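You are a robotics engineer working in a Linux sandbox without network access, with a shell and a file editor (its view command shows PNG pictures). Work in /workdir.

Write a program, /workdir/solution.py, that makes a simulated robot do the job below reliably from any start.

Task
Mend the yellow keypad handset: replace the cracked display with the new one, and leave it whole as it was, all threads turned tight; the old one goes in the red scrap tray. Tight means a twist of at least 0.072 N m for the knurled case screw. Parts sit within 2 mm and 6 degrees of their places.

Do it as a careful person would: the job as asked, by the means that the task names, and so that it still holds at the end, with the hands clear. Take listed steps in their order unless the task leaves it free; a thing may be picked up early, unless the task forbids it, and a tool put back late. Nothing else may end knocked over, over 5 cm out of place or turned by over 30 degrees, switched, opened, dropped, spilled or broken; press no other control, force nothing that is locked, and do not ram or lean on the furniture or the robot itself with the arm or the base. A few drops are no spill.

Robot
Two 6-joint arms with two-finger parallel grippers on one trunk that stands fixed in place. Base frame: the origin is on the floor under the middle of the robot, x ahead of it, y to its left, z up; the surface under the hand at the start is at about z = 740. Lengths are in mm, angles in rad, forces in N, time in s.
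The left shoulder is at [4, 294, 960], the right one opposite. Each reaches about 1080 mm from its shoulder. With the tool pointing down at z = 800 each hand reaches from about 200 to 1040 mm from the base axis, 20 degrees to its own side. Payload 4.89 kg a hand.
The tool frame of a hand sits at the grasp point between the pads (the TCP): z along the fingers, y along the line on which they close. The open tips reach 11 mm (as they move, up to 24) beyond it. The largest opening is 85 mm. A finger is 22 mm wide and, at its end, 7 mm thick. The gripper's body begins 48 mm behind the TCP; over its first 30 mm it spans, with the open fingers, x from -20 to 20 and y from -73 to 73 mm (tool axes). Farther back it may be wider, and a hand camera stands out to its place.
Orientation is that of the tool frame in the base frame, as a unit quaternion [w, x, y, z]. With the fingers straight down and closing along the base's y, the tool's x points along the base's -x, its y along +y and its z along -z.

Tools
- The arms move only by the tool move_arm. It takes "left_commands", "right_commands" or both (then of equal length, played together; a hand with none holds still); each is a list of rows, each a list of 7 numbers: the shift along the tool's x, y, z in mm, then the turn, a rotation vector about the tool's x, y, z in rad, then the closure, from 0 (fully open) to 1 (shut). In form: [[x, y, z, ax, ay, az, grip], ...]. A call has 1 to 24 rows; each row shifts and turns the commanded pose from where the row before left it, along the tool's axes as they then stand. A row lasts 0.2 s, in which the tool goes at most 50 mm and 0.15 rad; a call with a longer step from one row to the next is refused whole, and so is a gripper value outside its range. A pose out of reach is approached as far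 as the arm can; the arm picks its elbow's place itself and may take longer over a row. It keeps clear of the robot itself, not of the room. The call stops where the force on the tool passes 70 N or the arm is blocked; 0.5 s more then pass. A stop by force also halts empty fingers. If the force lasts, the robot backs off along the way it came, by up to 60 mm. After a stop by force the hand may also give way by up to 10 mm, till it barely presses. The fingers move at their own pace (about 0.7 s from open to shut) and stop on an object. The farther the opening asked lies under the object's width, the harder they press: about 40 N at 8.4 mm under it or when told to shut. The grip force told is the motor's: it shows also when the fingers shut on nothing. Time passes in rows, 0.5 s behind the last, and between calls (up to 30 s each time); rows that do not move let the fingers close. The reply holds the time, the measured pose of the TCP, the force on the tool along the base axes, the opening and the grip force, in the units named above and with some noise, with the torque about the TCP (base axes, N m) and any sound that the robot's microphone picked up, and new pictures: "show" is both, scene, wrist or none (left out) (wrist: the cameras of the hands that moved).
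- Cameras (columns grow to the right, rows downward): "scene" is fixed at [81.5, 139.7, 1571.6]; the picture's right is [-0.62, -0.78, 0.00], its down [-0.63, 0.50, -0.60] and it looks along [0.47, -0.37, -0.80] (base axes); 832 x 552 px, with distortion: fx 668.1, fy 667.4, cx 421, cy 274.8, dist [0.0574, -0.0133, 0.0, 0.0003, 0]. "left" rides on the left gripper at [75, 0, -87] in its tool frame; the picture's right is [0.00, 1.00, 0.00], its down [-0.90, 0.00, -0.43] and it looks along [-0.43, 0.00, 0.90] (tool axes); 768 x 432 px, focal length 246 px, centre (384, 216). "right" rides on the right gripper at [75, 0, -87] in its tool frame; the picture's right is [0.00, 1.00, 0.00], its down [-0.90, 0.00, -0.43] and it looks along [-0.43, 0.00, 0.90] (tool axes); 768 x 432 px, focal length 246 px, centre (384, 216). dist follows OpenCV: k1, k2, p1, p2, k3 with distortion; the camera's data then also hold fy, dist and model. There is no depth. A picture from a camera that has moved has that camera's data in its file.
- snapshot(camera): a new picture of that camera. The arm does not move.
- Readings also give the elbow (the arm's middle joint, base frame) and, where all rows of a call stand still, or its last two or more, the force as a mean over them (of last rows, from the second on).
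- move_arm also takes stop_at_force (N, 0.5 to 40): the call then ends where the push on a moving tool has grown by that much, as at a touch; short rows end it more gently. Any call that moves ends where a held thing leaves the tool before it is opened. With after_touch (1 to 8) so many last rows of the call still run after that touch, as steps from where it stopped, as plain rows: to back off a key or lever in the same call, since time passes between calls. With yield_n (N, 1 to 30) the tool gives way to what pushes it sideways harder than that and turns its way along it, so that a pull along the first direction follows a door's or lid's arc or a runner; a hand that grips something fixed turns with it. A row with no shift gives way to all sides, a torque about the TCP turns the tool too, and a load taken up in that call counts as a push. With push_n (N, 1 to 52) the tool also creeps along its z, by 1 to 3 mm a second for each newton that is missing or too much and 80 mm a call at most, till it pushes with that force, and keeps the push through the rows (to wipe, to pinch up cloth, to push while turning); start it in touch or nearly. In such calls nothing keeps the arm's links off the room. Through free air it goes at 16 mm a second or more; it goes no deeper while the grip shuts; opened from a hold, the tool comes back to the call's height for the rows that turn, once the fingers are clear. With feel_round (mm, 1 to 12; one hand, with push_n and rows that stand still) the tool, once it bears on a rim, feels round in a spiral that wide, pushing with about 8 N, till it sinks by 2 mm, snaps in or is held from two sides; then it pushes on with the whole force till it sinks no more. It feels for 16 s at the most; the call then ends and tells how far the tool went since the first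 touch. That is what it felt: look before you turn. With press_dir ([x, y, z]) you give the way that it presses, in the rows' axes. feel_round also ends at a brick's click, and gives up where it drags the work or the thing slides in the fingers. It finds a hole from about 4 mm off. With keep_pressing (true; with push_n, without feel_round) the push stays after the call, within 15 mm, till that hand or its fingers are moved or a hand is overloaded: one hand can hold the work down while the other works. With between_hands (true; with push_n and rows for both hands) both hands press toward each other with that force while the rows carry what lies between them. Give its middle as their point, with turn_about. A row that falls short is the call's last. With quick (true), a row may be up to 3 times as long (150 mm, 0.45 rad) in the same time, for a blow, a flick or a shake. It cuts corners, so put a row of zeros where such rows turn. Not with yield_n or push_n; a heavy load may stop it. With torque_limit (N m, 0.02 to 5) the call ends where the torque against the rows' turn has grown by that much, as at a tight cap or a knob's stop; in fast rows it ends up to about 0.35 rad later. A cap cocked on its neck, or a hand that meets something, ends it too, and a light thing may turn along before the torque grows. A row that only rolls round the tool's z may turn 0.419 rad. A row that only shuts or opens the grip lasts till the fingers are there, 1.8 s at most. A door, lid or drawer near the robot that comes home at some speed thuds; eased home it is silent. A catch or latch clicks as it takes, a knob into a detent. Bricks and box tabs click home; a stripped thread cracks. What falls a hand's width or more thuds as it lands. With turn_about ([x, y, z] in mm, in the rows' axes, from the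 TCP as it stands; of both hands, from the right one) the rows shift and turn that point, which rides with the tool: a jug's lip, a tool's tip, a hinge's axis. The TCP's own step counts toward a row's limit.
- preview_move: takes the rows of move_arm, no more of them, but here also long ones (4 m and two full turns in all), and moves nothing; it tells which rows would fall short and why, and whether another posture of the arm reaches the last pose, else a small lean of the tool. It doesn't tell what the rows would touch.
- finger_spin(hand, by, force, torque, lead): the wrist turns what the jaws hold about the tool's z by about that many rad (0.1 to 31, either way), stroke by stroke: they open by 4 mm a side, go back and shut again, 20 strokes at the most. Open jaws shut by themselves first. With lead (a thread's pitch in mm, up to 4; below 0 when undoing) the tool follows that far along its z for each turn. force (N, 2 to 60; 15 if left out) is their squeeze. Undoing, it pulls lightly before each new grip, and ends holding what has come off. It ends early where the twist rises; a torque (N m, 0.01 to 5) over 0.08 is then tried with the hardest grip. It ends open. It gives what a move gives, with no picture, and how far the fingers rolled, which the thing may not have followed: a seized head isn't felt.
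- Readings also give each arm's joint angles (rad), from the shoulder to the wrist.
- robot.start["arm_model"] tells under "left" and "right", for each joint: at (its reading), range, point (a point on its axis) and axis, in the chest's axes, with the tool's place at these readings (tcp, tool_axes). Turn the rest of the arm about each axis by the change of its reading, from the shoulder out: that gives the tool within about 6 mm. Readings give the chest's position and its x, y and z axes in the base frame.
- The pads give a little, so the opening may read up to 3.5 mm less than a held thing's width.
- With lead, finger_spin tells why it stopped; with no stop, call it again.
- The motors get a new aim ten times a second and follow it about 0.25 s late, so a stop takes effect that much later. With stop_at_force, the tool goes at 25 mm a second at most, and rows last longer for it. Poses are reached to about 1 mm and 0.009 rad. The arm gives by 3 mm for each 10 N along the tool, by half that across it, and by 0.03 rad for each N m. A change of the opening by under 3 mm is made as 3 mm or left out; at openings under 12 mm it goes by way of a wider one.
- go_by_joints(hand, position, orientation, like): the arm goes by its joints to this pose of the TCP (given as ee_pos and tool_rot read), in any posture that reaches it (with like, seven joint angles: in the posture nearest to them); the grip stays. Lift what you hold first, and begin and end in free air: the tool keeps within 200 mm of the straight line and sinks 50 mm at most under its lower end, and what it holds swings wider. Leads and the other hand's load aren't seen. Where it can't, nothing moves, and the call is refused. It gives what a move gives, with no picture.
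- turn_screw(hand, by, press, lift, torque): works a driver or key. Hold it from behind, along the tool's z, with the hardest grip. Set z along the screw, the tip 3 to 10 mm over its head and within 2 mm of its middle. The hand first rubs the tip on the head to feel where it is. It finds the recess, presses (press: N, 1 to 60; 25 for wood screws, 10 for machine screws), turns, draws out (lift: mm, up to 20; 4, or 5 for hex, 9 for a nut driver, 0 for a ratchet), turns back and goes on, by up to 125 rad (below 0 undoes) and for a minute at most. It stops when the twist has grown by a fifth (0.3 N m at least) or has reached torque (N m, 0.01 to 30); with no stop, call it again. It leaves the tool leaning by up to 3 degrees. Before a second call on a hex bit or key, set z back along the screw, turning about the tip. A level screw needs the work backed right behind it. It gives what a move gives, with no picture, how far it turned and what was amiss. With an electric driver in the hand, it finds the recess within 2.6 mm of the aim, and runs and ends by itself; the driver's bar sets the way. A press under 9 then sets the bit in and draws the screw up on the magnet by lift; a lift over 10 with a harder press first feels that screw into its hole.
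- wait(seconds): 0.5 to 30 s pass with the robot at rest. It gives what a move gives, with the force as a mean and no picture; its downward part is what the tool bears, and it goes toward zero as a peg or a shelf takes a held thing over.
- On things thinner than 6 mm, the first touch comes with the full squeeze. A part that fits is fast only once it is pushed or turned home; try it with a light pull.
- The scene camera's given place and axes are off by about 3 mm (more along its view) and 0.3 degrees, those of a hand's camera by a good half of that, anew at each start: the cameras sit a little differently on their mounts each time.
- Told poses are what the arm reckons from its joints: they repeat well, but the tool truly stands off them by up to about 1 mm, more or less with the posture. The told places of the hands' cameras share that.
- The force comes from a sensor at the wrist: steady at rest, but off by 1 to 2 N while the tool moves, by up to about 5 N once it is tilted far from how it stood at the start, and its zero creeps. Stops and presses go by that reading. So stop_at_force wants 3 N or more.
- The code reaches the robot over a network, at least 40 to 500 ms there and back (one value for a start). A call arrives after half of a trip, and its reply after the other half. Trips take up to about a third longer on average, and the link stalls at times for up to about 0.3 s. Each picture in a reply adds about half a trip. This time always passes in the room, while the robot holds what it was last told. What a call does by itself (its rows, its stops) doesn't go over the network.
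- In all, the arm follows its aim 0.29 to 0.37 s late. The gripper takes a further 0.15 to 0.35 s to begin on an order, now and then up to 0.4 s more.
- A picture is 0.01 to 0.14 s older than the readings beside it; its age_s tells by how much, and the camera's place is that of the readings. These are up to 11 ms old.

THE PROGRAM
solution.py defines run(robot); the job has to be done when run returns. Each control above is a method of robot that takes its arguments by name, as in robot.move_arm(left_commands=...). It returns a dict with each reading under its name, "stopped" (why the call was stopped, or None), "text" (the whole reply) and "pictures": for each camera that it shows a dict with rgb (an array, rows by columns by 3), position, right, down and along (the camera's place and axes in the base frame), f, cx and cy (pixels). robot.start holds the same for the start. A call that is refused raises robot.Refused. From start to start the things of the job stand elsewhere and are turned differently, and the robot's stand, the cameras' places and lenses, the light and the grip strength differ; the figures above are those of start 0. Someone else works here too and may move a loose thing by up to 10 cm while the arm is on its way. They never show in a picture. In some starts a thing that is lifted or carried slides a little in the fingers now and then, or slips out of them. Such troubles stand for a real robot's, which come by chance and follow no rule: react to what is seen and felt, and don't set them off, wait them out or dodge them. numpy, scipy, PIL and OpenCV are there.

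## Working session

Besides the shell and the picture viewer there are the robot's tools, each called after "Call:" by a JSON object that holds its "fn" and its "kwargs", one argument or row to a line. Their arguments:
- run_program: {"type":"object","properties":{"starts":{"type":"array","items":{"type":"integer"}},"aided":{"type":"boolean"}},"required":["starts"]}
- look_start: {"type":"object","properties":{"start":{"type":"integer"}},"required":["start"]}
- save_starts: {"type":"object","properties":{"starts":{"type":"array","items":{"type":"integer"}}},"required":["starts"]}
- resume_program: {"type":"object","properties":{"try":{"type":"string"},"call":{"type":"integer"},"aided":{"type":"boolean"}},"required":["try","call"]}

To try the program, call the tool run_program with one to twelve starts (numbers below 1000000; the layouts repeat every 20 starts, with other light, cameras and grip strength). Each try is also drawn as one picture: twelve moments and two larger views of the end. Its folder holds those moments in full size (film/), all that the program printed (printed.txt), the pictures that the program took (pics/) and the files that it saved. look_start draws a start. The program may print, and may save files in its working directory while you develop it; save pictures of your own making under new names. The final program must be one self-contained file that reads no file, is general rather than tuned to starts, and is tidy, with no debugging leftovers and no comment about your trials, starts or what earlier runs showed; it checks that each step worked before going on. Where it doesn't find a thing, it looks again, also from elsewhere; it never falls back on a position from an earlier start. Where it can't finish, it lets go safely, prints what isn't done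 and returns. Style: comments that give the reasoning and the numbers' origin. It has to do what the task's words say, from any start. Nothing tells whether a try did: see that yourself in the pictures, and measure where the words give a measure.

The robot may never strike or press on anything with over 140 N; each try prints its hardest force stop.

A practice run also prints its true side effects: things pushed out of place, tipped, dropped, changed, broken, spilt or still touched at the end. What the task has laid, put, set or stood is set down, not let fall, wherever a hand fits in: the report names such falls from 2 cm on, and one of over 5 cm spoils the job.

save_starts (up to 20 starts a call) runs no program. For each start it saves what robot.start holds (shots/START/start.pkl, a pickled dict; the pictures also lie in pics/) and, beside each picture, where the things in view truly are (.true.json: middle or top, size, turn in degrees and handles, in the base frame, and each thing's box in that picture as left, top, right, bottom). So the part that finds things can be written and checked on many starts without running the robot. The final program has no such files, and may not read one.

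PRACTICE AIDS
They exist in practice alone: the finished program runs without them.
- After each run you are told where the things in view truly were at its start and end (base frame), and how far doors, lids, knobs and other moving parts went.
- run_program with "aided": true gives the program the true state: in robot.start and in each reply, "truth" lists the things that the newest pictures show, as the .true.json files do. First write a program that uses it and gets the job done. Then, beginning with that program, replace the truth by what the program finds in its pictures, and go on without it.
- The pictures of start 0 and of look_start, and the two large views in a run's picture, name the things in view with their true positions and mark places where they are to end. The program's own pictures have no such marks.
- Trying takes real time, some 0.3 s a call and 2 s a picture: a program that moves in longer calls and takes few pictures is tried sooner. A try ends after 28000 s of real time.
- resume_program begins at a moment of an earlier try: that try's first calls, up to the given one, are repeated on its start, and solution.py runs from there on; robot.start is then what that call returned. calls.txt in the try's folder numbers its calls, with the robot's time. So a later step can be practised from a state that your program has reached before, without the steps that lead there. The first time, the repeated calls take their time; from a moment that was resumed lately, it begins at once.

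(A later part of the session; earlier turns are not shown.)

Call:
{"fn": "run_program", "kwargs": {
  "starts": [104,125,52,110,113,116,117,118,121,122,123,127],
  "aided": true
}}

```text
start 104: the program crashed; ended at 1230 s after 522 calls; force stops 0; side effects: none; picture: runs/070_start104/film.png
truly, at the start (base frame, mm): new display middle [496.0, -48.0, 754.0], turned -97.0 degrees; display retainer middle [635.0, -210.0, 765.0], turned -90.0 degrees; keypad middle [607.0, -210.0, 771.0], turned -90.0 degrees; yellow front cover middle [635.0, -210.0, 768.0], turned -90.0 degrees; knurled case screw middle [574.0, -210.0, 774.0], turned -90.0 degrees; knurled case screw middle [696.0, -210.0, 774.0], turned -90.0 degrees; cracked display middle [655.0, -210.0, 764.0], turned -90.0 degrees; red scrap tray top [675.0, -390.0, 744.0], turned -90.0 degrees; screw block middle [535.0, -360.0, 746.0], turned -90.0 degrees; spares board middle [603.0, -1.0, 749.0], turned -97.0 degrees; zoom camera middle [570.0, 159.0, 754.0], turned -90.0 degrees; processor shield middle [515.0, 159.0, 754.0], turned -90.0 degrees; module bracket middle [690.0, 159.0, 754.0], turned -90.0 degrees; wide camera middle [570.0, 211.0, 754.0], turned -90.0 degrees; vibration motor middle [515.0, 211.0, 755.0], turned -90.0 degrees; lens ring middle [625.0, 211.0, 754.0], turned -90.0 degrees
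truly, at the end (base frame, mm): new display middle [496.0, -48.0, 754.0], turned -97.0 degrees; display retainer middle [635.0, -210.0, 765.0], turned -90.0 degrees; keypad middle [608.0, -210.0, 771.0], turned -90.0 degrees; yellow front cover middle [636.0, -210.0, 768.0], turned -90.0 degrees; knurled case screw middle [535.0, -380.0, 753.0], turned -43.0 degrees; knurled case screw middle [696.0, -210.0, 778.0], turned -118.0 degrees; cracked display middle [655.0, -210.0, 764.0], turned -90.0 degrees; red scrap tray top [675.0, -390.0, 744.0], turned -90.0 degrees; handset body middle [635.0, -210.0, 762.0], turned -90.0 degrees; repair leaflet middle [884.0, -159.0, 873.0], turned -87.0 degrees; red scrap tray middle [675.0, -390.0, 751.0], turned -90.0 degrees; screw block middle [535.0, -360.0, 746.0], turned -90.0 degrees; spares board middle [603.0, -1.0, 749.0], turned -97.0 degrees; speaker module middle [515.0, 315.0, 755.0], turned -90.0 degrees; charging port module middle [515.0, 263.0, 755.0], turned -90.0 degrees; vibration motor middle [515.0, 211.0, 755.0], turned -90.0 degrees
Traceback (most recent call last):
  File "solution.py", line 1645, in run
    ok, c = trial(job, screw, rng, seat, stored)
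            ~~~~~^^^^^^^^^^^^^^^^^^^^^^^^^^^^^^^
  File "solution.py", line 1627, in trial
    say(ok=bool(ok), seen=bool(seen), soft=soft, block=block, x=seat[0, 3], off=off.round(2).tolist(), true=[(t['centre'], t['tilt']) for t in c], before=before, after=parts(truth), logs=_logs, t=round(time.time() - T0))
    ~~~^^^^^^^^^^^^^^^^^^^^^^^^^^^^^^^^^^^^^^^^^^^^^^^^^^^^^^^^^^^^^^^^^^^^^^^^^^^^^^^^^^^^^^^^^^^^^^^^^^^^^^^^^^^^^^^^^^^^^^^^^^^^^^^^^^^^^^^^^^^^^^^^^^^^^^^^^^^^^^^^^^^^^^^^^^^^^^^^^^^^^^^^^^^^^^^^^^^^^^^^^^^^^^^^^^^^^
  File "solution.py", line 1584, in say
    _out.write(json.dumps(k) + '\n'); _out.flush()
               ~~~~~~~~~~^^^
TypeError: Object of type bool is not JSON serializable

start 125: the program crashed; ended at 516 s after 204 calls; force stops 0; side effects: none; picture: runs/070_start125/film.png
truly, at the start (base frame, mm): new display middle [484.0, -98.0, 754.0], turned -90.0 degrees; display retainer middle [635.0, -210.0, 765.0], turned -90.0 degrees; keypad middle [607.0, -210.0, 771.0], turned -90.0 degrees; yellow front cover middle [635.0, -210.0, 768.0], turned -90.0 degrees; knurled case screw middle [574.0, -210.0, 774.0], turned -90.0 degrees; knurled case screw middle [696.0, -210.0, 774.0], turned -90.0 degrees; cracked display middle [655.0, -210.0, 764.0], turned -90.0 degrees; red scrap tray top [675.0, -390.0, 744.0], turned -90.0 degrees; screw block middle [535.0, -360.0, 746.0], turned -90.0 degrees; zoom camera middle [570.0, 159.0, 754.0], turned -90.0 degrees; processor shield middle [515.0, 159.0, 754.0], turned -90.0 degrees; spares board middle [584.0, -38.0, 749.0], turned -90.0 degrees; wide camera middle [570.0, 211.0, 754.0], turned -90.0 degrees; vibration motor middle [515.0, 211.0, 755.0], turned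 -90.0 degrees; module bracket middle [690.0, 159.0, 754.0], turned -90.0 degrees; lens ring middle [625.0, 211.0, 754.0], turned -90.0 degrees
truly, at the end (base frame, mm): new display middle [484.0, -98.0, 754.0], turned -90.0 degrees; display retainer middle [635.0, -210.0, 765.0], turned -90.0 degrees; keypad middle [607.0, -211.0, 771.0], turned -90.0 degrees; earpiece capsule middle [682.0, -210.0, 769.0], turned -90.0 degrees; yellow front cover middle [635.0, -210.0, 768.0], turned -90.0 degrees; knurled case screw middle [574.0, -210.0, 778.0], turned -157.0 degrees; knurled case screw middle [535.0, -340.0, 753.0], turned -37.0 degrees; cracked display middle [655.0, -210.0, 764.0], turned -90.0 degrees; red scrap tray top [675.0, -390.0, 744.0], turned -90.0 degrees; handset body middle [635.0, -210.0, 762.0], turned -90.0 degrees; screw block middle [535.0, -360.0, 746.0], turned -90.0 degrees; spares board middle [584.0, -38.0, 749.0], turned -90.0 degrees; red scrap tray middle [675.0, -390.0, 751.0], turned -90.0 degrees; repair leaflet middle [877.0, -307.0, 873.0], turned -90.0 degrees; speaker module middle [515.0, 315.0, 755.0], turned -90.0 degrees; charging port module middle [515.0, 263.0, 755.0], turned -90.0 degrees
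Traceback (most recent call last):
  File "solution.py", line 1645, in run
    ok, c = trial(job, screw, rng, seat, stored)
            ~~~~~^^^^^^^^^^^^^^^^^^^^^^^^^^^^^^^
  File "solution.py", line 1627, in trial
    say(ok=bool(ok), seen=bool(seen), soft=soft, block=block, x=seat[0, 3], off=off.round(2).tolist(), true=[(t['centre'], t['tilt']) for t in c], before=before, after=parts(truth), logs=_logs, t=round(time.time() - T0))
    ~~~^^^^^^^^^^^^^^^^^^^^^^^^^^^^^^^^^^^^^^^^^^^^^^^^^^^^^^^^^^^^^^^^^^^^^^^^^^^^^^^^^^^^^^^^^^^^^^^^^^^^^^^^^^^^^^^^^^^^^^^^^^^^^^^^^^^^^^^^^^^^^^^^^^^^^^^^^^^^^^^^^^^^^^^^^^^^^^^^^^^^^^^^^^^^^^^^^^^^^^^^^^^^^^^^^^^^^
  File "solution.py", line 1584, in say
    _out.write(json.dumps(k) + '\n'); _out.flush()
               ~~~~~~~~~~^^^
TypeError: Object of type bool is not JSON serializable

start 52: the program ran to its end; ended at 647 s after 263 calls; force stops 0; side effects: none; picture: runs/070_start52/film.png
truly, at the start (base frame, mm): new display middle [397.0, -70.0, 754.0], turned -103.0 degrees; display retainer middle [535.0, -210.0, 765.0], turned -90.0 degrees; keypad middle [507.0, -210.0, 771.0], turned -90.0 degrees; yellow front cover middle [535.0, -210.0, 768.0], turned -90.0 degrees; knurled case screw middle [474.0, -210.0, 774.0], turned -90.0 degrees; knurled case screw middle [596.0, -210.0, 774.0], turned -90.0 degrees; cracked display middle [555.0, -210.0, 764.0], turned -90.0 degrees; red scrap tray top [575.0, -390.0, 744.0], turned -90.0 degrees; spares board middle [508.0, -35.0, 749.0], turned -103.0 degrees; screw block middle [435.0, -360.0, 746.0], turned -90.0 degrees; module bracket middle [590.0, 159.0, 754.0], turned -90.0 degrees; zoom camera middle [470.0, 159.0, 754.0], turned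 -90.0 degrees; lens ring middle [525.0, 211.0, 754.0], turned -90.0 degrees; processor shield middle [415.0, 159.0, 754.0], turned -90.0 degrees; handset body middle [535.0, -210.0, 762.0], turned -90.0 degrees; wide camera middle [470.0, 211.0, 754.0], turned -90.0 degrees
truly, at the end (base frame, mm): new display middle [397.0, -70.0, 754.0], turned -103.0 degrees; display retainer middle [535.0, -210.0, 765.0], turned -91.0 degrees; keypad middle [507.0, -209.0, 771.0], turned -91.0 degrees; earpiece capsule middle [583.0, -211.0, 769.0], turned -91.0 degrees; yellow front cover middle [548.0, -204.0, 770.0], turned -91.0 degrees; knurled case screw middle [568.0, -203.0, 771.0], turned 127.0 degrees; knurled case screw middle [636.0, -188.0, 747.0], turned -75.0 degrees; cracked display middle [555.0, -210.0, 764.0], turned -90.0 degrees; red scrap tray top [575.0, -390.0, 744.0], turned -90.0 degrees; radio shield middle [470.0, 315.0, 754.0], turned -90.0 degrees; speaker module middle [415.0, 315.0, 755.0], turned -90.0 degrees; sim holder middle [470.0, 263.0, 754.0], turned -90.0 degrees; charging port module middle [415.0, 263.0, 755.0], turned -90.0 degrees; earpiece module middle [525.0, 315.0, 754.0], turned -90.0 degrees; lens ring middle [525.0, 263.0, 754.0], turned -90.0 degrees; wide camera middle [470.0, 211.0, 754.0], turned -90.0 degrees

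start 110: the program crashed; ended at 607 s after 246 calls; force stops 0; side effects: none; picture: runs/070_start110/film.png
truly, at the start (base frame, mm): new display middle [500.0, -164.0, 754.0], turned -87.0 degrees; display retainer middle [635.0, -260.0, 765.0], turned -90.0 degrees; keypad middle [607.0, -260.0, 771.0], turned -90.0 degrees; yellow front cover middle [635.0, -260.0, 768.0], turned -90.0 degrees; knurled case screw middle [574.0, -260.0, 774.0], turned -90.0 degrees; knurled case screw middle [696.0, -260.0, 774.0], turned -90.0 degrees; cracked display middle [655.0, -260.0, 764.0], turned -90.0 degrees; red scrap tray top [675.0, -440.0, 744.0], turned -90.0 degrees; spares board middle [597.0, -99.0, 749.0], turned -87.0 degrees; zoom camera middle [570.0, 109.0, 754.0], turned -90.0 degrees; processor shield middle [515.0, 109.0, 754.0], turned -90.0 degrees; screw block middle [535.0, -410.0, 746.0], turned -90.0 degrees; module bracket middle [690.0, 109.0, 754.0], turned -90.0 degrees; wide camera middle [570.0, 161.0, 754.0], turned -90.0 degrees; vibration motor middle [515.0, 161.0, 755.0], turned -90.0 degrees; lens ring middle [625.0, 161.0, 754.0], turned -90.0 degrees
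truly, at the end (base frame, mm): new display middle [500.0, -164.0, 754.0], turned -87.0 degrees; display retainer middle [635.0, -261.0, 765.0], turned -90.0 degrees; keypad middle [607.0, -261.0, 771.0], turned -90.0 degrees; earpiece capsule middle [682.0, -260.0, 769.0], turned -90.0 degrees; yellow front cover middle [635.0, -261.0, 768.0], turned -90.0 degrees; knurled case screw middle [574.0, -260.0, 778.0], turned 34.0 degrees; knurled case screw middle [536.0, -390.0, 753.0], turned -27.0 degrees; cracked display middle [655.0, -261.0, 764.0], turned -90.0 degrees; red scrap tray top [675.0, -440.0, 744.0], turned -90.0 degrees; handset body middle [635.0, -260.0, 762.0], turned -90.0 degrees; screw block middle [536.0, -410.0, 746.0], turned -89.0 degrees; spares board middle [597.0, -99.0, 749.0], turned -87.0 degrees; red scrap tray middle [675.0, -440.0, 751.0], turned -90.0 degrees; repair leaflet middle [881.0, -244.0, 873.0], turned -93.0 degrees; speaker module middle [515.0, 265.0, 755.0], turned -90.0 degrees; charging port module middle [515.0, 213.0, 755.0], turned -90.0 degrees
Traceback (most recent call last):
  File "solution.py", line 1645, in run
    ok, c = trial(job, screw, rng, seat, stored)
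            ~~~~~^^^^^^^^^^^^^^^^^^^^^^^^^^^^^^^
  File "solution.py", line 1627, in trial
    say(ok=bool(ok), seen=bool(seen), soft=soft, block=block, x=seat[0, 3], off=off.round(2).tolist(), true=[(t['centre'], t['tilt']) for t in c], before=before, after=parts(truth), logs=_logs, t=round(time.time() - T0))
    ~~~^^^^^^^^^^^^^^^^^^^^^^^^^^^^^^^^^^^^^^^^^^^^^^^^^^^^^^^^^^^^^^^^^^^^^^^^^^^^^^^^^^^^^^^^^^^^^^^^^^^^^^^^^^^^^^^^^^^^^^^^^^^^^^^^^^^^^^^^^^^^^^^^^^^^^^^^^^^^^^^^^^^^^^^^^^^^^^^^^^^^^^^^^^^^^^^^^^^^^^^^^^^^^^^^^^^^^
  File "solution.py", line 1584, in say
    _out.write(json.dumps(k) + '\n'); _out.flush()
               ~~~~~~~~~~^^^
TypeError: Object of type bool is not JSON serializable

start 113: the program crashed; ended at 442 s after 204 calls; force stops 0; side effects: none; picture: runs/070_start113/film.png
truly, at the start (base frame, mm): new display middle [485.0, -80.0, 754.0], turned -92.0 degrees; display retainer middle [635.0, -210.0, 765.0], turned -90.0 degrees; keypad middle [607.0, -210.0, 771.0], turned -90.0 degrees; yellow front cover middle [635.0, -210.0, 768.0], turned -90.0 degrees; knurled case screw middle [574.0, -210.0, 774.0], turned -90.0 degrees; knurled case screw middle [696.0, -210.0, 774.0], turned -90.0 degrees; cracked display middle [655.0, -210.0, 764.0], turned -90.0 degrees; red scrap tray top [675.0, -390.0, 744.0], turned -90.0 degrees; screw block middle [535.0, -360.0, 746.0], turned -90.0 degrees; spares board middle [587.0, -23.0, 749.0], turned -92.0 degrees; zoom camera middle [570.0, 159.0, 754.0], turned -90.0 degrees; processor shield middle [515.0, 159.0, 754.0], turned -90.0 degrees; red scrap tray middle [675.0, -390.0, 751.0], turned -90.0 degrees; handset body middle [635.0, -210.0, 762.0],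 turned -90.0 degrees; module bracket middle [690.0, 159.0, 754.0], turned -90.0 degrees; wide camera middle [570.0, 211.0, 754.0], turned -90.0 degrees
truly, at the end (base frame, mm): new display middle [485.0, -80.0, 754.0], turned -92.0 degrees; display retainer middle [635.0, -210.0, 765.0], turned -90.0 degrees; keypad middle [607.0, -210.0, 771.0], turned -90.0 degrees; yellow front cover middle [635.0, -210.0, 768.0], turned -90.0 degrees; knurled case screw middle [536.0, -380.0, 753.0], turned -43.0 degrees; knurled case screw middle [696.0, -210.0, 778.0], turned -117.0 degrees; cracked display middle [655.0, -210.0, 764.0], turned -90.0 degrees; red scrap tray top [675.0, -390.0, 744.0], turned -90.0 degrees; handset body middle [635.0, -210.0, 762.0], turned -90.0 degrees; repair leaflet middle [868.0, -152.0, 873.0], turned -86.0 degrees; red scrap tray middle [675.0, -390.0, 751.0], turned -90.0 degrees; spares board middle [587.0, -23.0, 749.0], turned -92.0 degrees; screw block middle [535.0, -360.0, 746.0], turned -90.0 degrees; speaker module middle [515.0, 315.0, 755.0], turned -90.0 degrees; charging port module middle [515.0, 263.0, 755.0], turned -90.0 degrees; vibration motor middle [515.0, 211.0, 755.0], turned -90.0 degrees
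Traceback (most recent call last):
  File "solution.py", line 1645, in run
    ok, c = trial(job, screw, rng, seat, stored)
            ~~~~~^^^^^^^^^^^^^^^^^^^^^^^^^^^^^^^
  File "solution.py", line 1627, in trial
    say(ok=bool(ok), seen=bool(seen), soft=soft, block=block, x=seat[0, 3], off=off.round(2).tolist(), true=[(t['centre'], t['tilt']) for t in c], before=before, after=parts(truth), logs=_logs, t=round(time.time() - T0))
    ~~~^^^^^^^^^^^^^^^^^^^^^^^^^^^^^^^^^^^^^^^^^^^^^^^^^^^^^^^^^^^^^^^^^^^^^^^^^^^^^^^^^^^^^^^^^^^^^^^^^^^^^^^^^^^^^^^^^^^^^^^^^^^^^^^^^^^^^^^^^^^^^^^^^^^^^^^^^^^^^^^^^^^^^^^^^^^^^^^^^^^^^^^^^^^^^^^^^^^^^^^^^^^^^^^^^^^^^
  File "solution.py", line 1584, in say
    _out.write(json.dumps(k) + '\n'); _out.flush()
               ~~~~~~~~~~^^^
TypeError: Object of type bool is not JSON serializable

start 116: the program crashed; ended at 478 s after 216 calls; force stops 0; side effects: none; picture: runs/070_start116/film.png
truly, at the start (base frame, mm): new display middle [428.0, -109.0, 754.0], turned -82.0 degrees; display retainer middle [535.0, -210.0, 765.0], turned -90.0 degrees; keypad middle [507.0, -210.0, 771.0], turned -90.0 degrees; yellow front cover middle [535.0, -210.0, 768.0], turned -90.0 degrees; knurled case screw middle [474.0, -210.0, 774.0], turned -90.0 degrees; knurled case screw middle [596.0, -210.0, 774.0], turned -90.0 degrees; cracked display middle [555.0, -210.0, 764.0], turned -90.0 degrees; red scrap tray top [575.0, -390.0, 744.0], turned -90.0 degrees; screw block middle [435.0, -360.0, 746.0], turned -90.0 degrees; red scrap tray middle [575.0, -390.0, 751.0], turned -90.0 degrees; module bracket middle [590.0, 159.0, 754.0], turned -90.0 degrees; spares board middle [518.0, -35.0, 749.0], turned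 -82.0 degrees; zoom camera middle [470.0, 159.0, 754.0], turned -90.0 degrees; handset body middle [535.0, -210.0, 762.0], turned -90.0 degrees; lens ring middle [525.0, 211.0, 754.0], turned -90.0 degrees; processor shield middle [415.0, 159.0, 754.0], turned -90.0 degrees
truly, at the end (base frame, mm): new display middle [428.0, -109.0, 754.0], turned -82.0 degrees; display retainer middle [535.0, -210.0, 765.0], turned -90.0 degrees; keypad middle [507.0, -210.0, 771.0], turned -90.0 degrees; earpiece capsule middle [582.0, -210.0, 769.0], turned -90.0 degrees; yellow front cover middle [535.0, -210.0, 768.0], turned -90.0 degrees; knurled case screw middle [436.0, -379.0, 753.0], turned -41.0 degrees; knurled case screw middle [596.0, -210.0, 778.0], turned 135.0 degrees; cracked display middle [555.0, -210.0, 764.0], turned -90.0 degrees; red scrap tray top [575.0, -390.0, 744.0], turned -90.0 degrees; handset body middle [535.0, -210.0, 762.0], turned -90.0 degrees; repair leaflet middle [789.0, -210.0, 873.0], turned -90.0 degrees; red scrap tray middle [575.0, -390.0, 751.0], turned -90.0 degrees; spares board middle [518.0, -35.0, 749.0], turned -82.0 degrees; screw block middle [436.0, -360.0, 746.0], turned -90.0 degrees; radio shield middle [470.0, 315.0, 754.0], turned -90.0 degrees; speaker module middle [415.0, 315.0, 755.0], turned -90.0 degrees
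Traceback (most recent call last):
  File "solution.py", line 1645, in run
    ok, c = trial(job, screw, rng, seat, stored)
            ~~~~~^^^^^^^^^^^^^^^^^^^^^^^^^^^^^^^
  File "solution.py", line 1627, in trial
    say(ok=bool(ok), seen=bool(seen), soft=soft, block=block, x=seat[0, 3], off=off.round(2).tolist(), true=[(t['centre'], t['tilt']) for t in c], before=before, after=parts(truth), logs=_logs, t=round(time.time() - T0))
    ~~~^^^^^^^^^^^^^^^^^^^^^^^^^^^^^^^^^^^^^^^^^^^^^^^^^^^^^^^^^^^^^^^^^^^^^^^^^^^^^^^^^^^^^^^^^^^^^^^^^^^^^^^^^^^^^^^^^^^^^^^^^^^^^^^^^^^^^^^^^^^^^^^^^^^^^^^^^^^^^^^^^^^^^^^^^^^^^^^^^^^^^^^^^^^^^^^^^^^^^^^^^^^^^^^^^^^^^
  File "solution.py", line 1584, in say
    _out.write(json.dumps(k) + '\n'); _out.flush()
               ~~~~~~~~~~^^^
TypeError: Object of type bool is not JSON serializable

start 117: the program crashed; ended at 2132 s after 813 calls; force stops 0; side effects: none; picture: runs/070_start117/film.png
truly, at the start (base frame, mm): new display middle [514.0, -107.0, 754.0], turned -78.0 degrees; display retainer middle [635.0, -210.0, 765.0], turned -90.0 degrees; keypad middle [607.0, -210.0, 771.0], turned -90.0 degrees; yellow front cover middle [635.0, -210.0, 768.0], turned -90.0 degrees; knurled case screw middle [574.0, -210.0, 774.0], turned -90.0 degrees; knurled case screw middle [696.0, -210.0, 774.0], turned -90.0 degrees; cracked display middle [655.0, -210.0, 764.0], turned -90.0 degrees; red scrap tray top [675.0, -390.0, 744.0], turned -90.0 degrees; zoom camera middle [570.0, 159.0, 754.0], turned -90.0 degrees; spares board middle [599.0, -28.0, 749.0], turned -78.0 degrees; processor shield middle [515.0, 159.0, 754.0], turned -90.0 degrees; wide camera middle [570.0, 211.0, 754.0], turned -90.0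 degrees; vibration motor middle [515.0, 211.0, 755.0], turned -90.0 degrees; module bracket middle [690.0, 159.0, 754.0], turned -90.0 degrees; lens ring middle [625.0, 211.0, 754.0], turned -90.0 degrees; screw block middle [535.0, -360.0, 746.0], turned -90.0 degrees
truly, at the end (base frame, mm): new display middle [514.0, -107.0, 754.0], turned -78.0 degrees; display retainer middle [635.0, -210.0, 765.0], turned -90.0 degrees; keypad middle [608.0, -210.0, 771.0], turned -90.0 degrees; yellow front cover middle [635.0, -210.0, 768.0], turned -90.0 degrees; knurled case screw middle [536.0, -380.0, 753.0], turned -43.0 degrees; knurled case screw middle [696.0, -210.0, 778.0], turned 99.0 degrees; cracked display middle [655.0, -210.0, 764.0], turned -90.0 degrees; red scrap tray top [675.0, -390.0, 744.0], turned -90.0 degrees; handset body middle [635.0, -210.0, 762.0], turned -90.0 degrees; repair leaflet middle [881.0, -259.0, 873.0], turned -90.0 degrees; red scrap tray middle [675.0, -390.0, 751.0], turned -90.0 degrees; spares board middle [599.0, -28.0, 749.0], turned -78.0 degrees; screw block middle [535.0, -360.0, 746.0], turned -90.0 degrees; speaker module middle [515.0, 315.0, 755.0], turned -90.0 degrees; charging port module middle [515.0, 263.0, 755.0], turned -90.0 degrees; vibration motor middle [515.0, 211.0, 755.0], turned -90.0 degrees
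Traceback (most recent call last):
  File "solution.py", line 1645, in run
    ok, c = trial(job, screw, rng, seat, stored)
            ~~~~~^^^^^^^^^^^^^^^^^^^^^^^^^^^^^^^
  File "solution.py", line 1627, in trial
    say(ok=bool(ok), seen=bool(seen), soft=soft, block=block, x=seat[0, 3], off=off.round(2).tolist(), true=[(t['centre'], t['tilt']) for t in c], before=before, after=parts(truth), logs=_logs, t=round(time.time() - T0))
    ~~~^^^^^^^^^^^^^^^^^^^^^^^^^^^^^^^^^^^^^^^^^^^^^^^^^^^^^^^^^^^^^^^^^^^^^^^^^^^^^^^^^^^^^^^^^^^^^^^^^^^^^^^^^^^^^^^^^^^^^^^^^^^^^^^^^^^^^^^^^^^^^^^^^^^^^^^^^^^^^^^^^^^^^^^^^^^^^^^^^^^^^^^^^^^^^^^^^^^^^^^^^^^^^^^^^^^^^
  File "solution.py", line 1584, in say
    _out.write(json.dumps(k) + '\n'); _out.flush()
               ~~~~~~~~~~^^^
TypeError: Object of type bool is not JSON serializable

start 118: the program crashed; ended at 414 s after 159 calls; force stops 0; side effects: none; picture: runs/070_start118/film.png
truly, at the start (base frame, mm): new display middle [525.0, -96.0, 754.0], turned -81.0 degrees; display retainer middle [635.0, -210.0, 765.0], turned -90.0 degrees; keypad middle [607.0, -210.0, 771.0], turned -90.0 degrees; yellow front cover middle [635.0, -210.0, 768.0], turned -90.0 degrees; knurled case screw middle [574.0, -210.0, 774.0], turned -90.0 degrees; knurled case screw middle [696.0, -210.0, 774.0], turned -90.0 degrees; cracked display middle [655.0, -210.0, 764.0], turned -90.0 degrees; red scrap tray top [675.0, -390.0, 744.0], turned -90.0 degrees; module bracket middle [690.0, 159.0, 754.0], turned -90.0 degrees; spares board middle [614.0, -21.0, 749.0], turned -81.0 degrees; zoom camera middle [570.0, 159.0, 754.0], turned -90.0 degrees; lens ring middle [625.0, 211.0, 754.0], turned -90.0 degrees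; processor shield middle [515.0, 159.0, 754.0], turned -90.0 degrees; wide camera middle [570.0, 211.0, 754.0], turned -90.0 degrees; camera bezel middle [690.0, 237.0, 754.0], turned -90.0 degrees; module parts board middle [610.0, 237.0, 748.0], turned -90.0 degrees
truly, at the end (base frame, mm): new display middle [525.0, -96.0, 754.0], turned -81.0 degrees; display retainer middle [636.0, -211.0, 765.0], turned -90.0 degrees; keypad middle [608.0, -211.0, 771.0], turned -90.0 degrees; yellow front cover middle [635.0, -210.0, 768.0], turned -90.0 degrees; knurled case screw middle [535.0, -379.0, 753.0], turned -44.0 degrees; knurled case screw middle [696.0, -210.0, 778.0], turned 153.0 degrees; cracked display middle [655.0, -210.0, 764.0], turned -90.0 degrees; red scrap tray top [675.0, -390.0, 744.0], turned -90.0 degrees; handset body middle [635.0, -210.0, 762.0], turned -90.0 degrees; repair leaflet middle [892.0, -241.0, 873.0], turned -89.0 degrees; red scrap tray middle [675.0, -390.0, 751.0], turned -90.0 degrees; spares board middle [614.0, -21.0, 749.0], turned -81.0 degrees; screw block middle [536.0, -360.0, 746.0], turned -91.0 degrees; speaker module middle [515.0, 315.0, 755.0], turned -90.0 degrees; charging port module middle [515.0, 263.0, 755.0], turned -90.0 degrees; vibration motor middle [515.0, 211.0, 755.0], turned -90.0 degrees
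Traceback (most recent call last):
  File "solution.py", line 1645, in run
    ok, c = trial(job, screw, rng, seat, stored)
            ~~~~~^^^^^^^^^^^^^^^^^^^^^^^^^^^^^^^
  File "solution.py", line 1627, in trial
    say(ok=bool(ok), seen=bool(seen), soft=soft, block=block, x=seat[0, 3], off=off.round(2).tolist(), true=[(t['centre'], t['tilt']) for t in c], before=before, after=parts(truth), logs=_logs, t=round(time.time() - T0))
    ~~~^^^^^^^^^^^^^^^^^^^^^^^^^^^^^^^^^^^^^^^^^^^^^^^^^^^^^^^^^^^^^^^^^^^^^^^^^^^^^^^^^^^^^^^^^^^^^^^^^^^^^^^^^^^^^^^^^^^^^^^^^^^^^^^^^^^^^^^^^^^^^^^^^^^^^^^^^^^^^^^^^^^^^^^^^^^^^^^^^^^^^^^^^^^^^^^^^^^^^^^^^^^^^^^^^^^^^
  File "solution.py", line 1584, in say
    _out.write(json.dumps(k) + '\n'); _out.flush()
               ~~~~~~~~~~^^^
TypeError: Object of type bool is not JSON serializable

start 121: the program crashed; ended at 1006 s after 474 calls; force stops 0; side effects: none; picture: runs/070_start121/film.png
truly, at the start (base frame, mm): new display middle [600.0, -132.0, 754.0], turned -94.0 degrees; display retainer middle [735.0, -260.0, 765.0], turned -90.0 degrees; keypad middle [707.0, -260.0, 771.0], turned -90.0 degrees; yellow front cover middle [735.0, -260.0, 768.0], turned -90.0 degrees; knurled case screw middle [674.0, -260.0, 774.0], turned -90.0 degrees; knurled case screw middle [796.0, -260.0, 774.0], turned -90.0 degrees; cracked display middle [755.0, -260.0, 764.0], turned -90.0 degrees; red scrap tray top [775.0, -440.0, 744.0], turned -90.0 degrees; zoom camera middle [670.0, 109.0, 754.0], turned -90.0 degrees; processor shield middle [615.0, 109.0, 754.0], turned -90.0 degrees; wide camera middle [670.0, 161.0, 754.0], turned -90.0 degrees; vibration motor middle [615.0, 161.0, 755.0], turned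 -90.0 degrees; spares board middle [704.0, -79.0, 749.0], turned -94.0 degrees; lens ring middle [725.0, 161.0, 754.0], turned -90.0 degrees; module bracket middle [790.0, 109.0, 754.0], turned -90.0 degrees; module parts board middle [710.0, 187.0, 748.0], turned -90.0 degrees
truly, at the end (base frame, mm): new display middle [600.0, -132.0, 754.0], turned -94.0 degrees; display retainer middle [734.0, -260.0, 765.0], turned -90.0 degrees; keypad middle [706.0, -260.0, 771.0], turned -90.0 degrees; earpiece capsule middle [781.0, -260.0, 769.0], turned -90.0 degrees; yellow front cover middle [734.0, -260.0, 768.0], turned -90.0 degrees; knurled case screw middle [674.0, -260.0, 778.0], turned 171.0 degrees; knurled case screw middle [635.0, -390.0, 753.0], turned -30.0 degrees; cracked display middle [754.0, -260.0, 764.0], turned -90.0 degrees; red scrap tray top [775.0, -440.0, 744.0], turned -90.0 degrees; handset body middle [735.0, -260.0, 762.0], turned -90.0 degrees; screw block middle [635.0, -410.0, 746.0], turned -90.0 degrees; spares board middle [704.0, -79.0, 749.0], turned -94.0 degrees; red scrap tray middle [775.0, -440.0, 751.0], turned -90.0 degrees; repair leaflet middle [972.0, -263.0, 873.0], turned -91.0 degrees; speaker module middle [615.0, 265.0, 755.0], turned -90.0 degrees; charging port module middle [615.0, 213.0, 755.0], turned -90.0 degrees
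Traceback (most recent call last):
  File "solution.py", line 1645, in run
    ok, c = trial(job, screw, rng, seat, stored)
            ~~~~~^^^^^^^^^^^^^^^^^^^^^^^^^^^^^^^
  File "solution.py", line 1627, in trial
    say(ok=bool(ok), seen=bool(seen), soft=soft, block=block, x=seat[0, 3], off=off.round(2).tolist(), true=[(t['centre'], t['tilt']) for t in c], before=before, after=parts(truth), logs=_logs, t=round(time.time() - T0))
    ~~~^^^^^^^^^^^^^^^^^^^^^^^^^^^^^^^^^^^^^^^^^^^^^^^^^^^^^^^^^^^^^^^^^^^^^^^^^^^^^^^^^^^^^^^^^^^^^^^^^^^^^^^^^^^^^^^^^^^^^^^^^^^^^^^^^^^^^^^^^^^^^^^^^^^^^^^^^^^^^^^^^^^^^^^^^^^^^^^^^^^^^^^^^^^^^^^^^^^^^^^^^^^^^^^^^^^^^
  File "solution.py", line 1584, in say
    _out.write(json.dumps(k) + '\n'); _out.flush()
               ~~~~~~~~~~^^^
TypeError: Object of type bool is not JSON serializable

start 122: the program crashed; ended at 607 s after 211 calls; force stops 0; side effects: none; picture: runs/070_start122/film.png
truly, at the start (base frame, mm): new display middle [560.0, -123.0, 754.0], turned -88.0 degrees; display retainer middle [685.0, -260.0, 765.0], turned -90.0 degrees; keypad middle [657.0, -260.0, 771.0], turned -90.0 degrees; yellow front cover middle [685.0, -260.0, 768.0], turned -90.0 degrees; knurled case screw middle [624.0, -260.0, 774.0], turned -90.0 degrees; knurled case screw middle [746.0, -260.0, 774.0], turned -90.0 degrees; cracked display middle [705.0, -260.0, 764.0], turned -90.0 degrees; red scrap tray top [725.0, -440.0, 744.0], turned -90.0 degrees; processor shield middle [565.0, 109.0, 754.0], turned -90.0 degrees; zoom camera middle [620.0, 109.0, 754.0], turned -90.0 degrees; vibration motor middle [565.0, 161.0, 755.0], turned -90.0 degrees; screw block middle [585.0, -410.0, 746.0], turned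 -90.0 degrees; wide camera middle [620.0, 161.0, 754.0], turned -90.0 degrees; lens ring middle [675.0, 161.0, 754.0], turned -90.0 degrees; spares board middle [658.0, -59.0, 749.0], turned -88.0 degrees; charging port module middle [565.0, 213.0, 755.0], turned -90.0 degrees
truly, at the end (base frame, mm): new display middle [560.0, -123.0, 754.0], turned -88.0 degrees; display retainer middle [685.0, -260.0, 765.0], turned -90.0 degrees; keypad middle [657.0, -260.0, 771.0], turned -90.0 degrees; earpiece capsule middle [732.0, -260.0, 769.0], turned -90.0 degrees; yellow front cover middle [685.0, -260.0, 768.0], turned -90.0 degrees; knurled case screw middle [624.0, -260.0, 778.0], turned -81.0 degrees; knurled case screw middle [746.0, -260.0, 778.0], turned -136.0 degrees; cracked display middle [705.0, -260.0, 764.0], turned -90.0 degrees; red scrap tray top [725.0, -440.0, 744.0], turned -90.0 degrees; handset body middle [685.0, -260.0, 762.0], turned -90.0 degrees; screw block middle [585.0, -410.0, 746.0], turned -90.0 degrees; red scrap tray middle [725.0, -440.0, 751.0], turned -90.0 degrees; spares board middle [658.0, -59.0, 749.0], turned -88.0 degrees; repair leaflet middle [939.0, -292.0, 873.0], turned -87.0 degrees; speaker module middle [565.0, 265.0, 755.0], turned -90.0 degrees; charging port module middle [565.0, 213.0, 755.0], turned -90.0 degrees
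Traceback (most recent call last):
  File "solution.py", line 1645, in run
    ok, c = trial(job, screw, rng, seat, stored)
            ~~~~~^^^^^^^^^^^^^^^^^^^^^^^^^^^^^^^
  File "solution.py", line 1627, in trial
    say(ok=bool(ok), seen=bool(seen), soft=soft, block=block, x=seat[0, 3], off=off.round(2).tolist(), true=[(t['centre'], t['tilt']) for t in c], before=before, after=parts(truth), logs=_logs, t=round(time.time() - T0))
    ~~~^^^^^^^^^^^^^^^^^^^^^^^^^^^^^^^^^^^^^^^^^^^^^^^^^^^^^^^^^^^^^^^^^^^^^^^^^^^^^^^^^^^^^^^^^^^^^^^^^^^^^^^^^^^^^^^^^^^^^^^^^^^^^^^^^^^^^^^^^^^^^^^^^^^^^^^^^^^^^^^^^^^^^^^^^^^^^^^^^^^^^^^^^^^^^^^^^^^^^^^^^^^^^^^^^^^^^
  File "solution.py", line 1584, in say
    _out.write(json.dumps(k) + '\n'); _out.flush()
               ~~~~~~~~~~^^^
TypeError: Object of type bool is not JSON serializable

start 123: the program crashed; ended at 1920 s after 843 calls; force stops 0; side effects: none; picture: runs/070_start123/film.png
truly, at the start (base frame, mm): new display middle [506.0, -93.0, 754.0], turned -80.0 degrees; display retainer middle [635.0, -210.0, 765.0], turned -90.0 degrees; keypad middle [607.0, -210.0, 771.0], turned -90.0 degrees; yellow front cover middle [635.0, -210.0, 768.0], turned -90.0 degrees; knurled case screw middle [574.0, -210.0, 774.0], turned -90.0 degrees; knurled case screw middle [696.0, -210.0, 774.0], turned -90.0 degrees; cracked display middle [655.0, -210.0, 764.0], turned -90.0 degrees; red scrap tray top [675.0, -390.0, 744.0], turned -90.0 degrees; screw block middle [535.0, -360.0, 746.0], turned -90.0 degrees; spares board middle [593.0, -16.0, 749.0], turned -80.0 degrees; zoom camera middle [570.0, 159.0, 754.0], turned -90.0 degrees; processor shield middle [515.0, 159.0, 754.0], turned -90.0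 degrees; module bracket middle [690.0, 159.0, 754.0], turned -90.0 degrees; wide camera middle [570.0, 211.0, 754.0], turned -90.0 degrees; vibration motor middle [515.0, 211.0, 755.0], turned -90.0 degrees; lens ring middle [625.0, 211.0, 754.0], turned -90.0 degrees
truly, at the end (base frame, mm): new display middle [506.0, -93.0, 754.0], turned -80.0 degrees; display retainer middle [635.0, -210.0, 765.0], turned -90.0 degrees; keypad middle [607.0, -210.0, 771.0], turned -90.0 degrees; yellow front cover middle [635.0, -210.0, 768.0], turned -90.0 degrees; knurled case screw middle [787.0, -50.0, 745.0], turned 116.0 degrees; knurled case screw middle [696.0, -210.0, 778.0], turned -45.0 degrees; cracked display middle [655.0, -210.0, 764.0], turned -90.0 degrees; red scrap tray top [675.0, -390.0, 744.0], turned -90.0 degrees; handset body middle [635.0, -210.0, 762.0], turned -90.0 degrees; repair leaflet middle [895.0, -174.0, 873.0], turned -92.0 degrees; red scrap tray middle [675.0, -390.0, 751.0], turned -90.0 degrees; spares board middle [593.0, -16.0, 749.0], turned -80.0 degrees; screw block middle [535.0, -360.0, 746.0], turned -90.0 degrees; speaker module middle [515.0, 315.0, 755.0], turned -90.0 degrees; charging port module middle [515.0, 263.0, 755.0], turned -90.0 degrees; vibration motor middle [515.0, 211.0, 755.0], turned -90.0 degrees
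lower screw: the fingers met something beside it
lower screw: the fingers met something beside it
lower screw: the fingers met something beside it
lower screw: the fingers met something beside it
lower screw: the fingers met something beside it
lower screw: the fingers met something beside it
lower screw: the fingers met something beside it
lower screw: the fingers met something beside it
lower screw: the fingers met something beside it
Traceback (most recent call last):
  File "solution.py", line 1645, in run
    ok, c = trial(job, screw, rng, seat, stored)
            ~~~~~^^^^^^^^^^^^^^^^^^^^^^^^^^^^^^^
  File "solution.py", line 1627, in trial
    say(ok=bool(ok), seen=bool(seen), soft=soft, block=block, x=seat[0, 3], off=off.round(2).tolist(), true=[(t['centre'], t['tilt']) for t in c], before=before, after=parts(truth), logs=_logs, t=round(time.time() - T0))
    ~~~^^^^^^^^^^^^^^^^^^^^^^^^^^^^^^^^^^^^^^^^^^^^^^^^^^^^^^^^^^^^^^^^^^^^^^^^^^^^^^^^^^^^^^^^^^^^^^^^^^^^^^^^^^^^^^^^^^^^^^^^^^^^^^^^^^^^^^^^^^^^^^^^^^^^^^^^^^^^^^^^^^^^^^^^^^^^^^^^^^^^^^^^^^^^^^^^^^^^^^^^^^^^^^^^^^^^^
  File "solution.py", line 1584, in say
    _out.write(json.dumps(k) + '\n'); _out.flush()
               ~~~~~~~~~~^^^
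TypeError: Object of type bool is not JSON serializable

start 127: the program ran to its end; ended at 1250 s after 524 calls; force stops 0; side effects: none; picture: runs/070_start127/film.png
truly, at the start (base frame, mm): new display middle [613.0, -115.0, 754.0], turned -85.0 degrees; display retainer middle [735.0, -260.0, 765.0], turned -90.0 degrees; keypad middle [707.0, -260.0, 771.0], turned -90.0 degrees; yellow front cover middle [735.0, -260.0, 768.0], turned -90.0 degrees; knurled case screw middle [674.0, -260.0, 774.0], turned -90.0 degrees; knurled case screw middle [796.0, -260.0, 774.0], turned -90.0 degrees; cracked display middle [755.0, -260.0, 764.0], turned -90.0 degrees; red scrap tray top [775.0, -440.0, 744.0], turned -90.0 degrees; processor shield middle [615.0, 109.0, 754.0], turned -90.0 degrees; zoom camera middle [670.0, 109.0, 754.0], turned -90.0 degrees; vibration motor middle [615.0, 161.0, 755.0], turned -90.0 degrees; wide camera middle [670.0, 161.0, 754.0], turned -90.0 degrees; screw block middle [635.0, -410.0, 746.0], turned -90.0 degrees; charging port module middle [615.0, 213.0, 755.0], turned -90.0 degrees; spares board middle [708.0, -47.0, 749.0], turned -85.0 degrees; lens ring middle [725.0, 161.0, 754.0], turned -90.0 degrees
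truly, at the end (base frame, mm):
```

```bash
cd /workdir && cp final_060.py solution.py && python dev/an_look.py '070_*' 2>&1 | cut -c1-330; for s in 52 127; do echo == $s; cut -c1-400 runs/070_start$s/trials.txt | tail -8; done
```

```text
070_start104 25 miss 1 share min 0.79 ['missed']
070_start110 10 miss 0 share min 0.88 ['it has slid in the finge']
070_start113 4 miss 0 share min 0.88 ['it has slid in the finge', 'it has slid in the finge']
070_start116 7 miss 0 share min 0.88 ['it has slid in the finge']
070_start117 44 miss 1 share min 0.86 ['missed']
070_start118 3 miss 0 share min 0.88 ['it has slid in the finge']
070_start121 22 miss 0 share min 0.79 ['it has slid in the finge']
070_start122 7 miss 0 share min 0.92 ['stuck', 'it has slid in the finge']
070_start123 32 miss 2 share min 0.83 ['missed', 'the lower screw cannot b', 'missed']
070_start125 8 miss 0 share min 0.88 ['it has slid in the finge']
070_start127 30 miss 2 share min 0.75 []
070_start52 1 miss 1 share min 1.00 ['missed', 'the fingers cannot get a', 'it has slid in the finge', 'the handset is not to be']
[0, 0.2, 0.35, 0.5, 0.65, 0.8, 9]
all         1/44   0/45   2/44   0/31   2/22   2/7   jumps 0
soft=0      1/24   0/21   2/21   0/17   2/11   0/1   jumps 0
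soft=1      0/20   0/24   0/23   0/14   0/11   2/6   jumps 0
block=False  0/40   0/43   2/39   0/29   1/20   2/7   jumps 0
block=True  1/4    0/2    0/5    0/2    1/2    0/0   jumps 0
x=-61.0     0/28   0/20   0/18   0/12   1/9    1/2   jumps 0
x=61.0      1/16   0/25   2/26   0/19   1/13   1/5   jumps 0
looks [  0 117  68   7   1] unseen 0
start127#29 MISS s 0 b 1 d [-0.16 -0.02] held [-0.03, -0.06, -25.45] []
start123#31 MISS s 0 b 0 d [ 0.32 -0.33] held [-0.27, -0.22, -25.54] [[[714.0, -108.0, 747.0], 90]]
start104#24 MISS s 0 b 0 d [0.09 0.47] held [-0.57, -0.25, -25.54] [[[694.0, -225.0, 780.0], 90]]
start52#0 MISS s 0 b 1 d [ 0.26 -0.62] held [0.0, -0.09, -25.55] [[[636.0, -188.0, 747.0], 90]]
start123#14 MISS s 0 b 0 d [ 0.08 -0.71] held [0.15, -0.18, -25.44] [[[787.0, -50.0, 745.0], 48]]
start117#43 MISS s 1 b 0 d [0.77 0.43] held [-0.02, 0.05, -25.54] [[[694.0, -223.0, 780.0], 90]]
start127#28 MISS s 1 b 0 d [-0.42  0.78] held [0.14, -0.04, -25.54] []
070_start110 it has slid in the fingers [[[0.98, 0.03, -26.04]]]
070_start113 it has slid in the fingers [[[-1.77, -0.11, -25.34]]]
070_start113 it has slid in the fingers [[[-1.69, -0.04, -25.75]]]
070_start116 it has slid in the fingers [[[1.04, 0.07, -26.14]]]
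070_start118 it has slid in the fingers [[[-1.16, -0.32, -25.64]]]
070_start121 it has slid in the fingers [[[1.81, -0.06, -26.04]]]
070_start122 it has slid in the fingers [[[1.08, 0.18, -26.54]]]
070_start125 it has slid in the fingers [[[4.9, 0.01, -25.64]]]
070_start52 it has slid in the fingers [[[3.99, -0.33, -26.05]]]
9 insert mishaps
== 52
{"ok": false, "seen": false, "soft": 0, "block": true, "x": 61.0, "off": [0.08, -0.59], "true": [[[636.0, -188.0, 747.0], 90]], "before": {"display r": [535.0, -210.0, 765.0, 0], "keypad": [507.0, -210.0, 771.0, 0], "yellow fr": [535.0, -210.0, 768.0, 0], "cracked d": [555.0, -210.0, 764.0, 0], "handset b": [535.0, -210.0, 762.0, 0]}, "after": {"display r": [535.0, -210.0, 765.0, 0], "keypad": [50
{"mishap": "missed"}
{"unfinished": "the fingers cannot get at the upper screw"}
{"insert_mishap": "it has slid in the fingers", "off": [-0.1, -0.59], "logs": [["insert", [3.99, -0.33, -26.05]]]}
{"mishap": "it has slid in the fingers"}
{"unfinished": "the handset is not to be found"}
== 127
{"ok": true, "seen": true, "soft": 0, "block": false, "x": -61.0, "off": [0.17, 0.31], "true": [[[674.0, -260.0, 778.0], 0]], "before": {"display r": [735.0, -260.0, 765.0, 0], "keypad": [707.0, -261.0, 771.0, 0], "earpiece ": [782.0, -260.0, 769.0, 0], "yellow fr": [735.0, -261.0, 768.0, 0], "cracked d": [755.0, -260.0, 764.0, 0], "handset b": [735.0, -260.0, 762.0, 0]}, "after": {"display r": [7
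{"ok": true, "seen": true, "soft": 0, "block": false, "x": -61.0, "off": [0.57, 0.18], "true": [[[674.0, -260.0, 778.0], 0]], "before": {"display r": [735.0, -260.0, 765.0, 0], "keypad": [707.0, -261.0, 771.0, 0], "earpiece ": [782.0, -260.0, 769.0, 0], "yellow fr": [735.0, -261.0, 768.0, 0], "cracked d": [755.0, -260.0, 764.0, 0], "handset b": [735.0, -260.0, 762.0, 0]}, "after": {"display r": [7
{"ok": true, "seen": true, "soft": 1, "block": false, "x": -61.0, "off": [-0.48, -0.35], "true": [[[674.0, -260.0, 778.0], 0]], "before": {"display r": [735.0, -260.0, 765.0, 0], "keypad": [707.0, -261.0, 771.0, 0], "earpiece ": [782.0, -260.0, 769.0, 0], "yellow fr": [735.0, -261.0, 768.0, 0], "cracked d": [755.0, -260.0, 764.0, 0], "handset b": [735.0, -260.0, 762.0, 0]}, "after": {"display r": 
{"ok": true, "seen": true, "soft": 0, "block": false, "x": -61.0, "off": [-0.0, 0.0], "true": [[[674.0, -260.0, 778.0], 0]], "before": {"display r": [735.0, -260.0, 765.0, 0], "keypad": [707.0, -261.0, 771.0, 0], "earpiece ": [782.0, -260.0, 769.0, 0], "yellow fr": [735.0, -261.0, 768.0, 0], "cracked d": [755.0, -260.0, 764.0, 0], "handset b": [735.0, -260.0, 762.0, 0]}, "after": {"display r": [73
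{"ok": true, "seen": true, "soft": 1, "block": false, "x": -61.0, "off": [-0.0, 0.0], "true": [[[674.0, -260.0, 778.0], 0]], "before": {"display r": [735.0, -260.0, 765.0, 0], "keypad": [707.0, -261.0, 771.0, 0], "earpiece ": [782.0, -260.0, 769.0, 0], "yellow fr": [735.0, -261.0, 768.0, 0], "cracked d": [755.0, -260.0, 764.0, 0], "handset b": [735.0, -260.0, 762.0, 0]}, "after": {"display r": [73
{"ok": true, "seen": true, "soft": 0, "block": false, "x": -61.0, "off": [-0.0, -0.0], "true": [[[674.0, -260.0, 778.0], 0]], "before": {"display r": [735.0, -260.0, 765.0, 0], "keypad": [707.0, -261.0, 771.0, 0], "earpiece ": [782.0, -260.0, 769.0, 0], "yellow fr": [735.0, -260.0, 768.0, 0], "cracked d": [755.0, -260.0, 764.0, 0], "handset b": [735.0, -260.0, 762.0, 0]}, "after": {"display r": [7
{"ok": false, "seen": false, "soft": 1, "block": false, "x": -61.0, "off": [-0.27, 0.53], "true": [], "before": {"display r": [735.0, -260.0, 765.0, 0], "keypad": [707.0, -261.0, 771.0, 0], "earpiece ": [782.0, -260.0, 769.0, 0], "yellow fr": [735.0, -260.0, 768.0, 0], "cracked d": [755.0, -260.0, 764.0, 0], "handset b": [735.0, -260.0, 762.0, 0]}, "after": {}, "logs": [["insert", [0.28, -0.11, -2
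{"ok": false, "seen": true, "soft": 0, "block": true, "x": 61.0, "off": [-0.0, 0.0], "true": [], "before": {}, "after": {}, "logs": [["insert", [0.08, -0.03, -25.45]], ["face", [-0.02, -0.11, -25.45], [-0.18, -0.31], 1.0], ["face", [-0.03, -0.06, -25.45], [-0.16, -0.02], 1.0], ["stands", [-0.06, -0.39, 2.8], 0.84]], "t": 1170}
```

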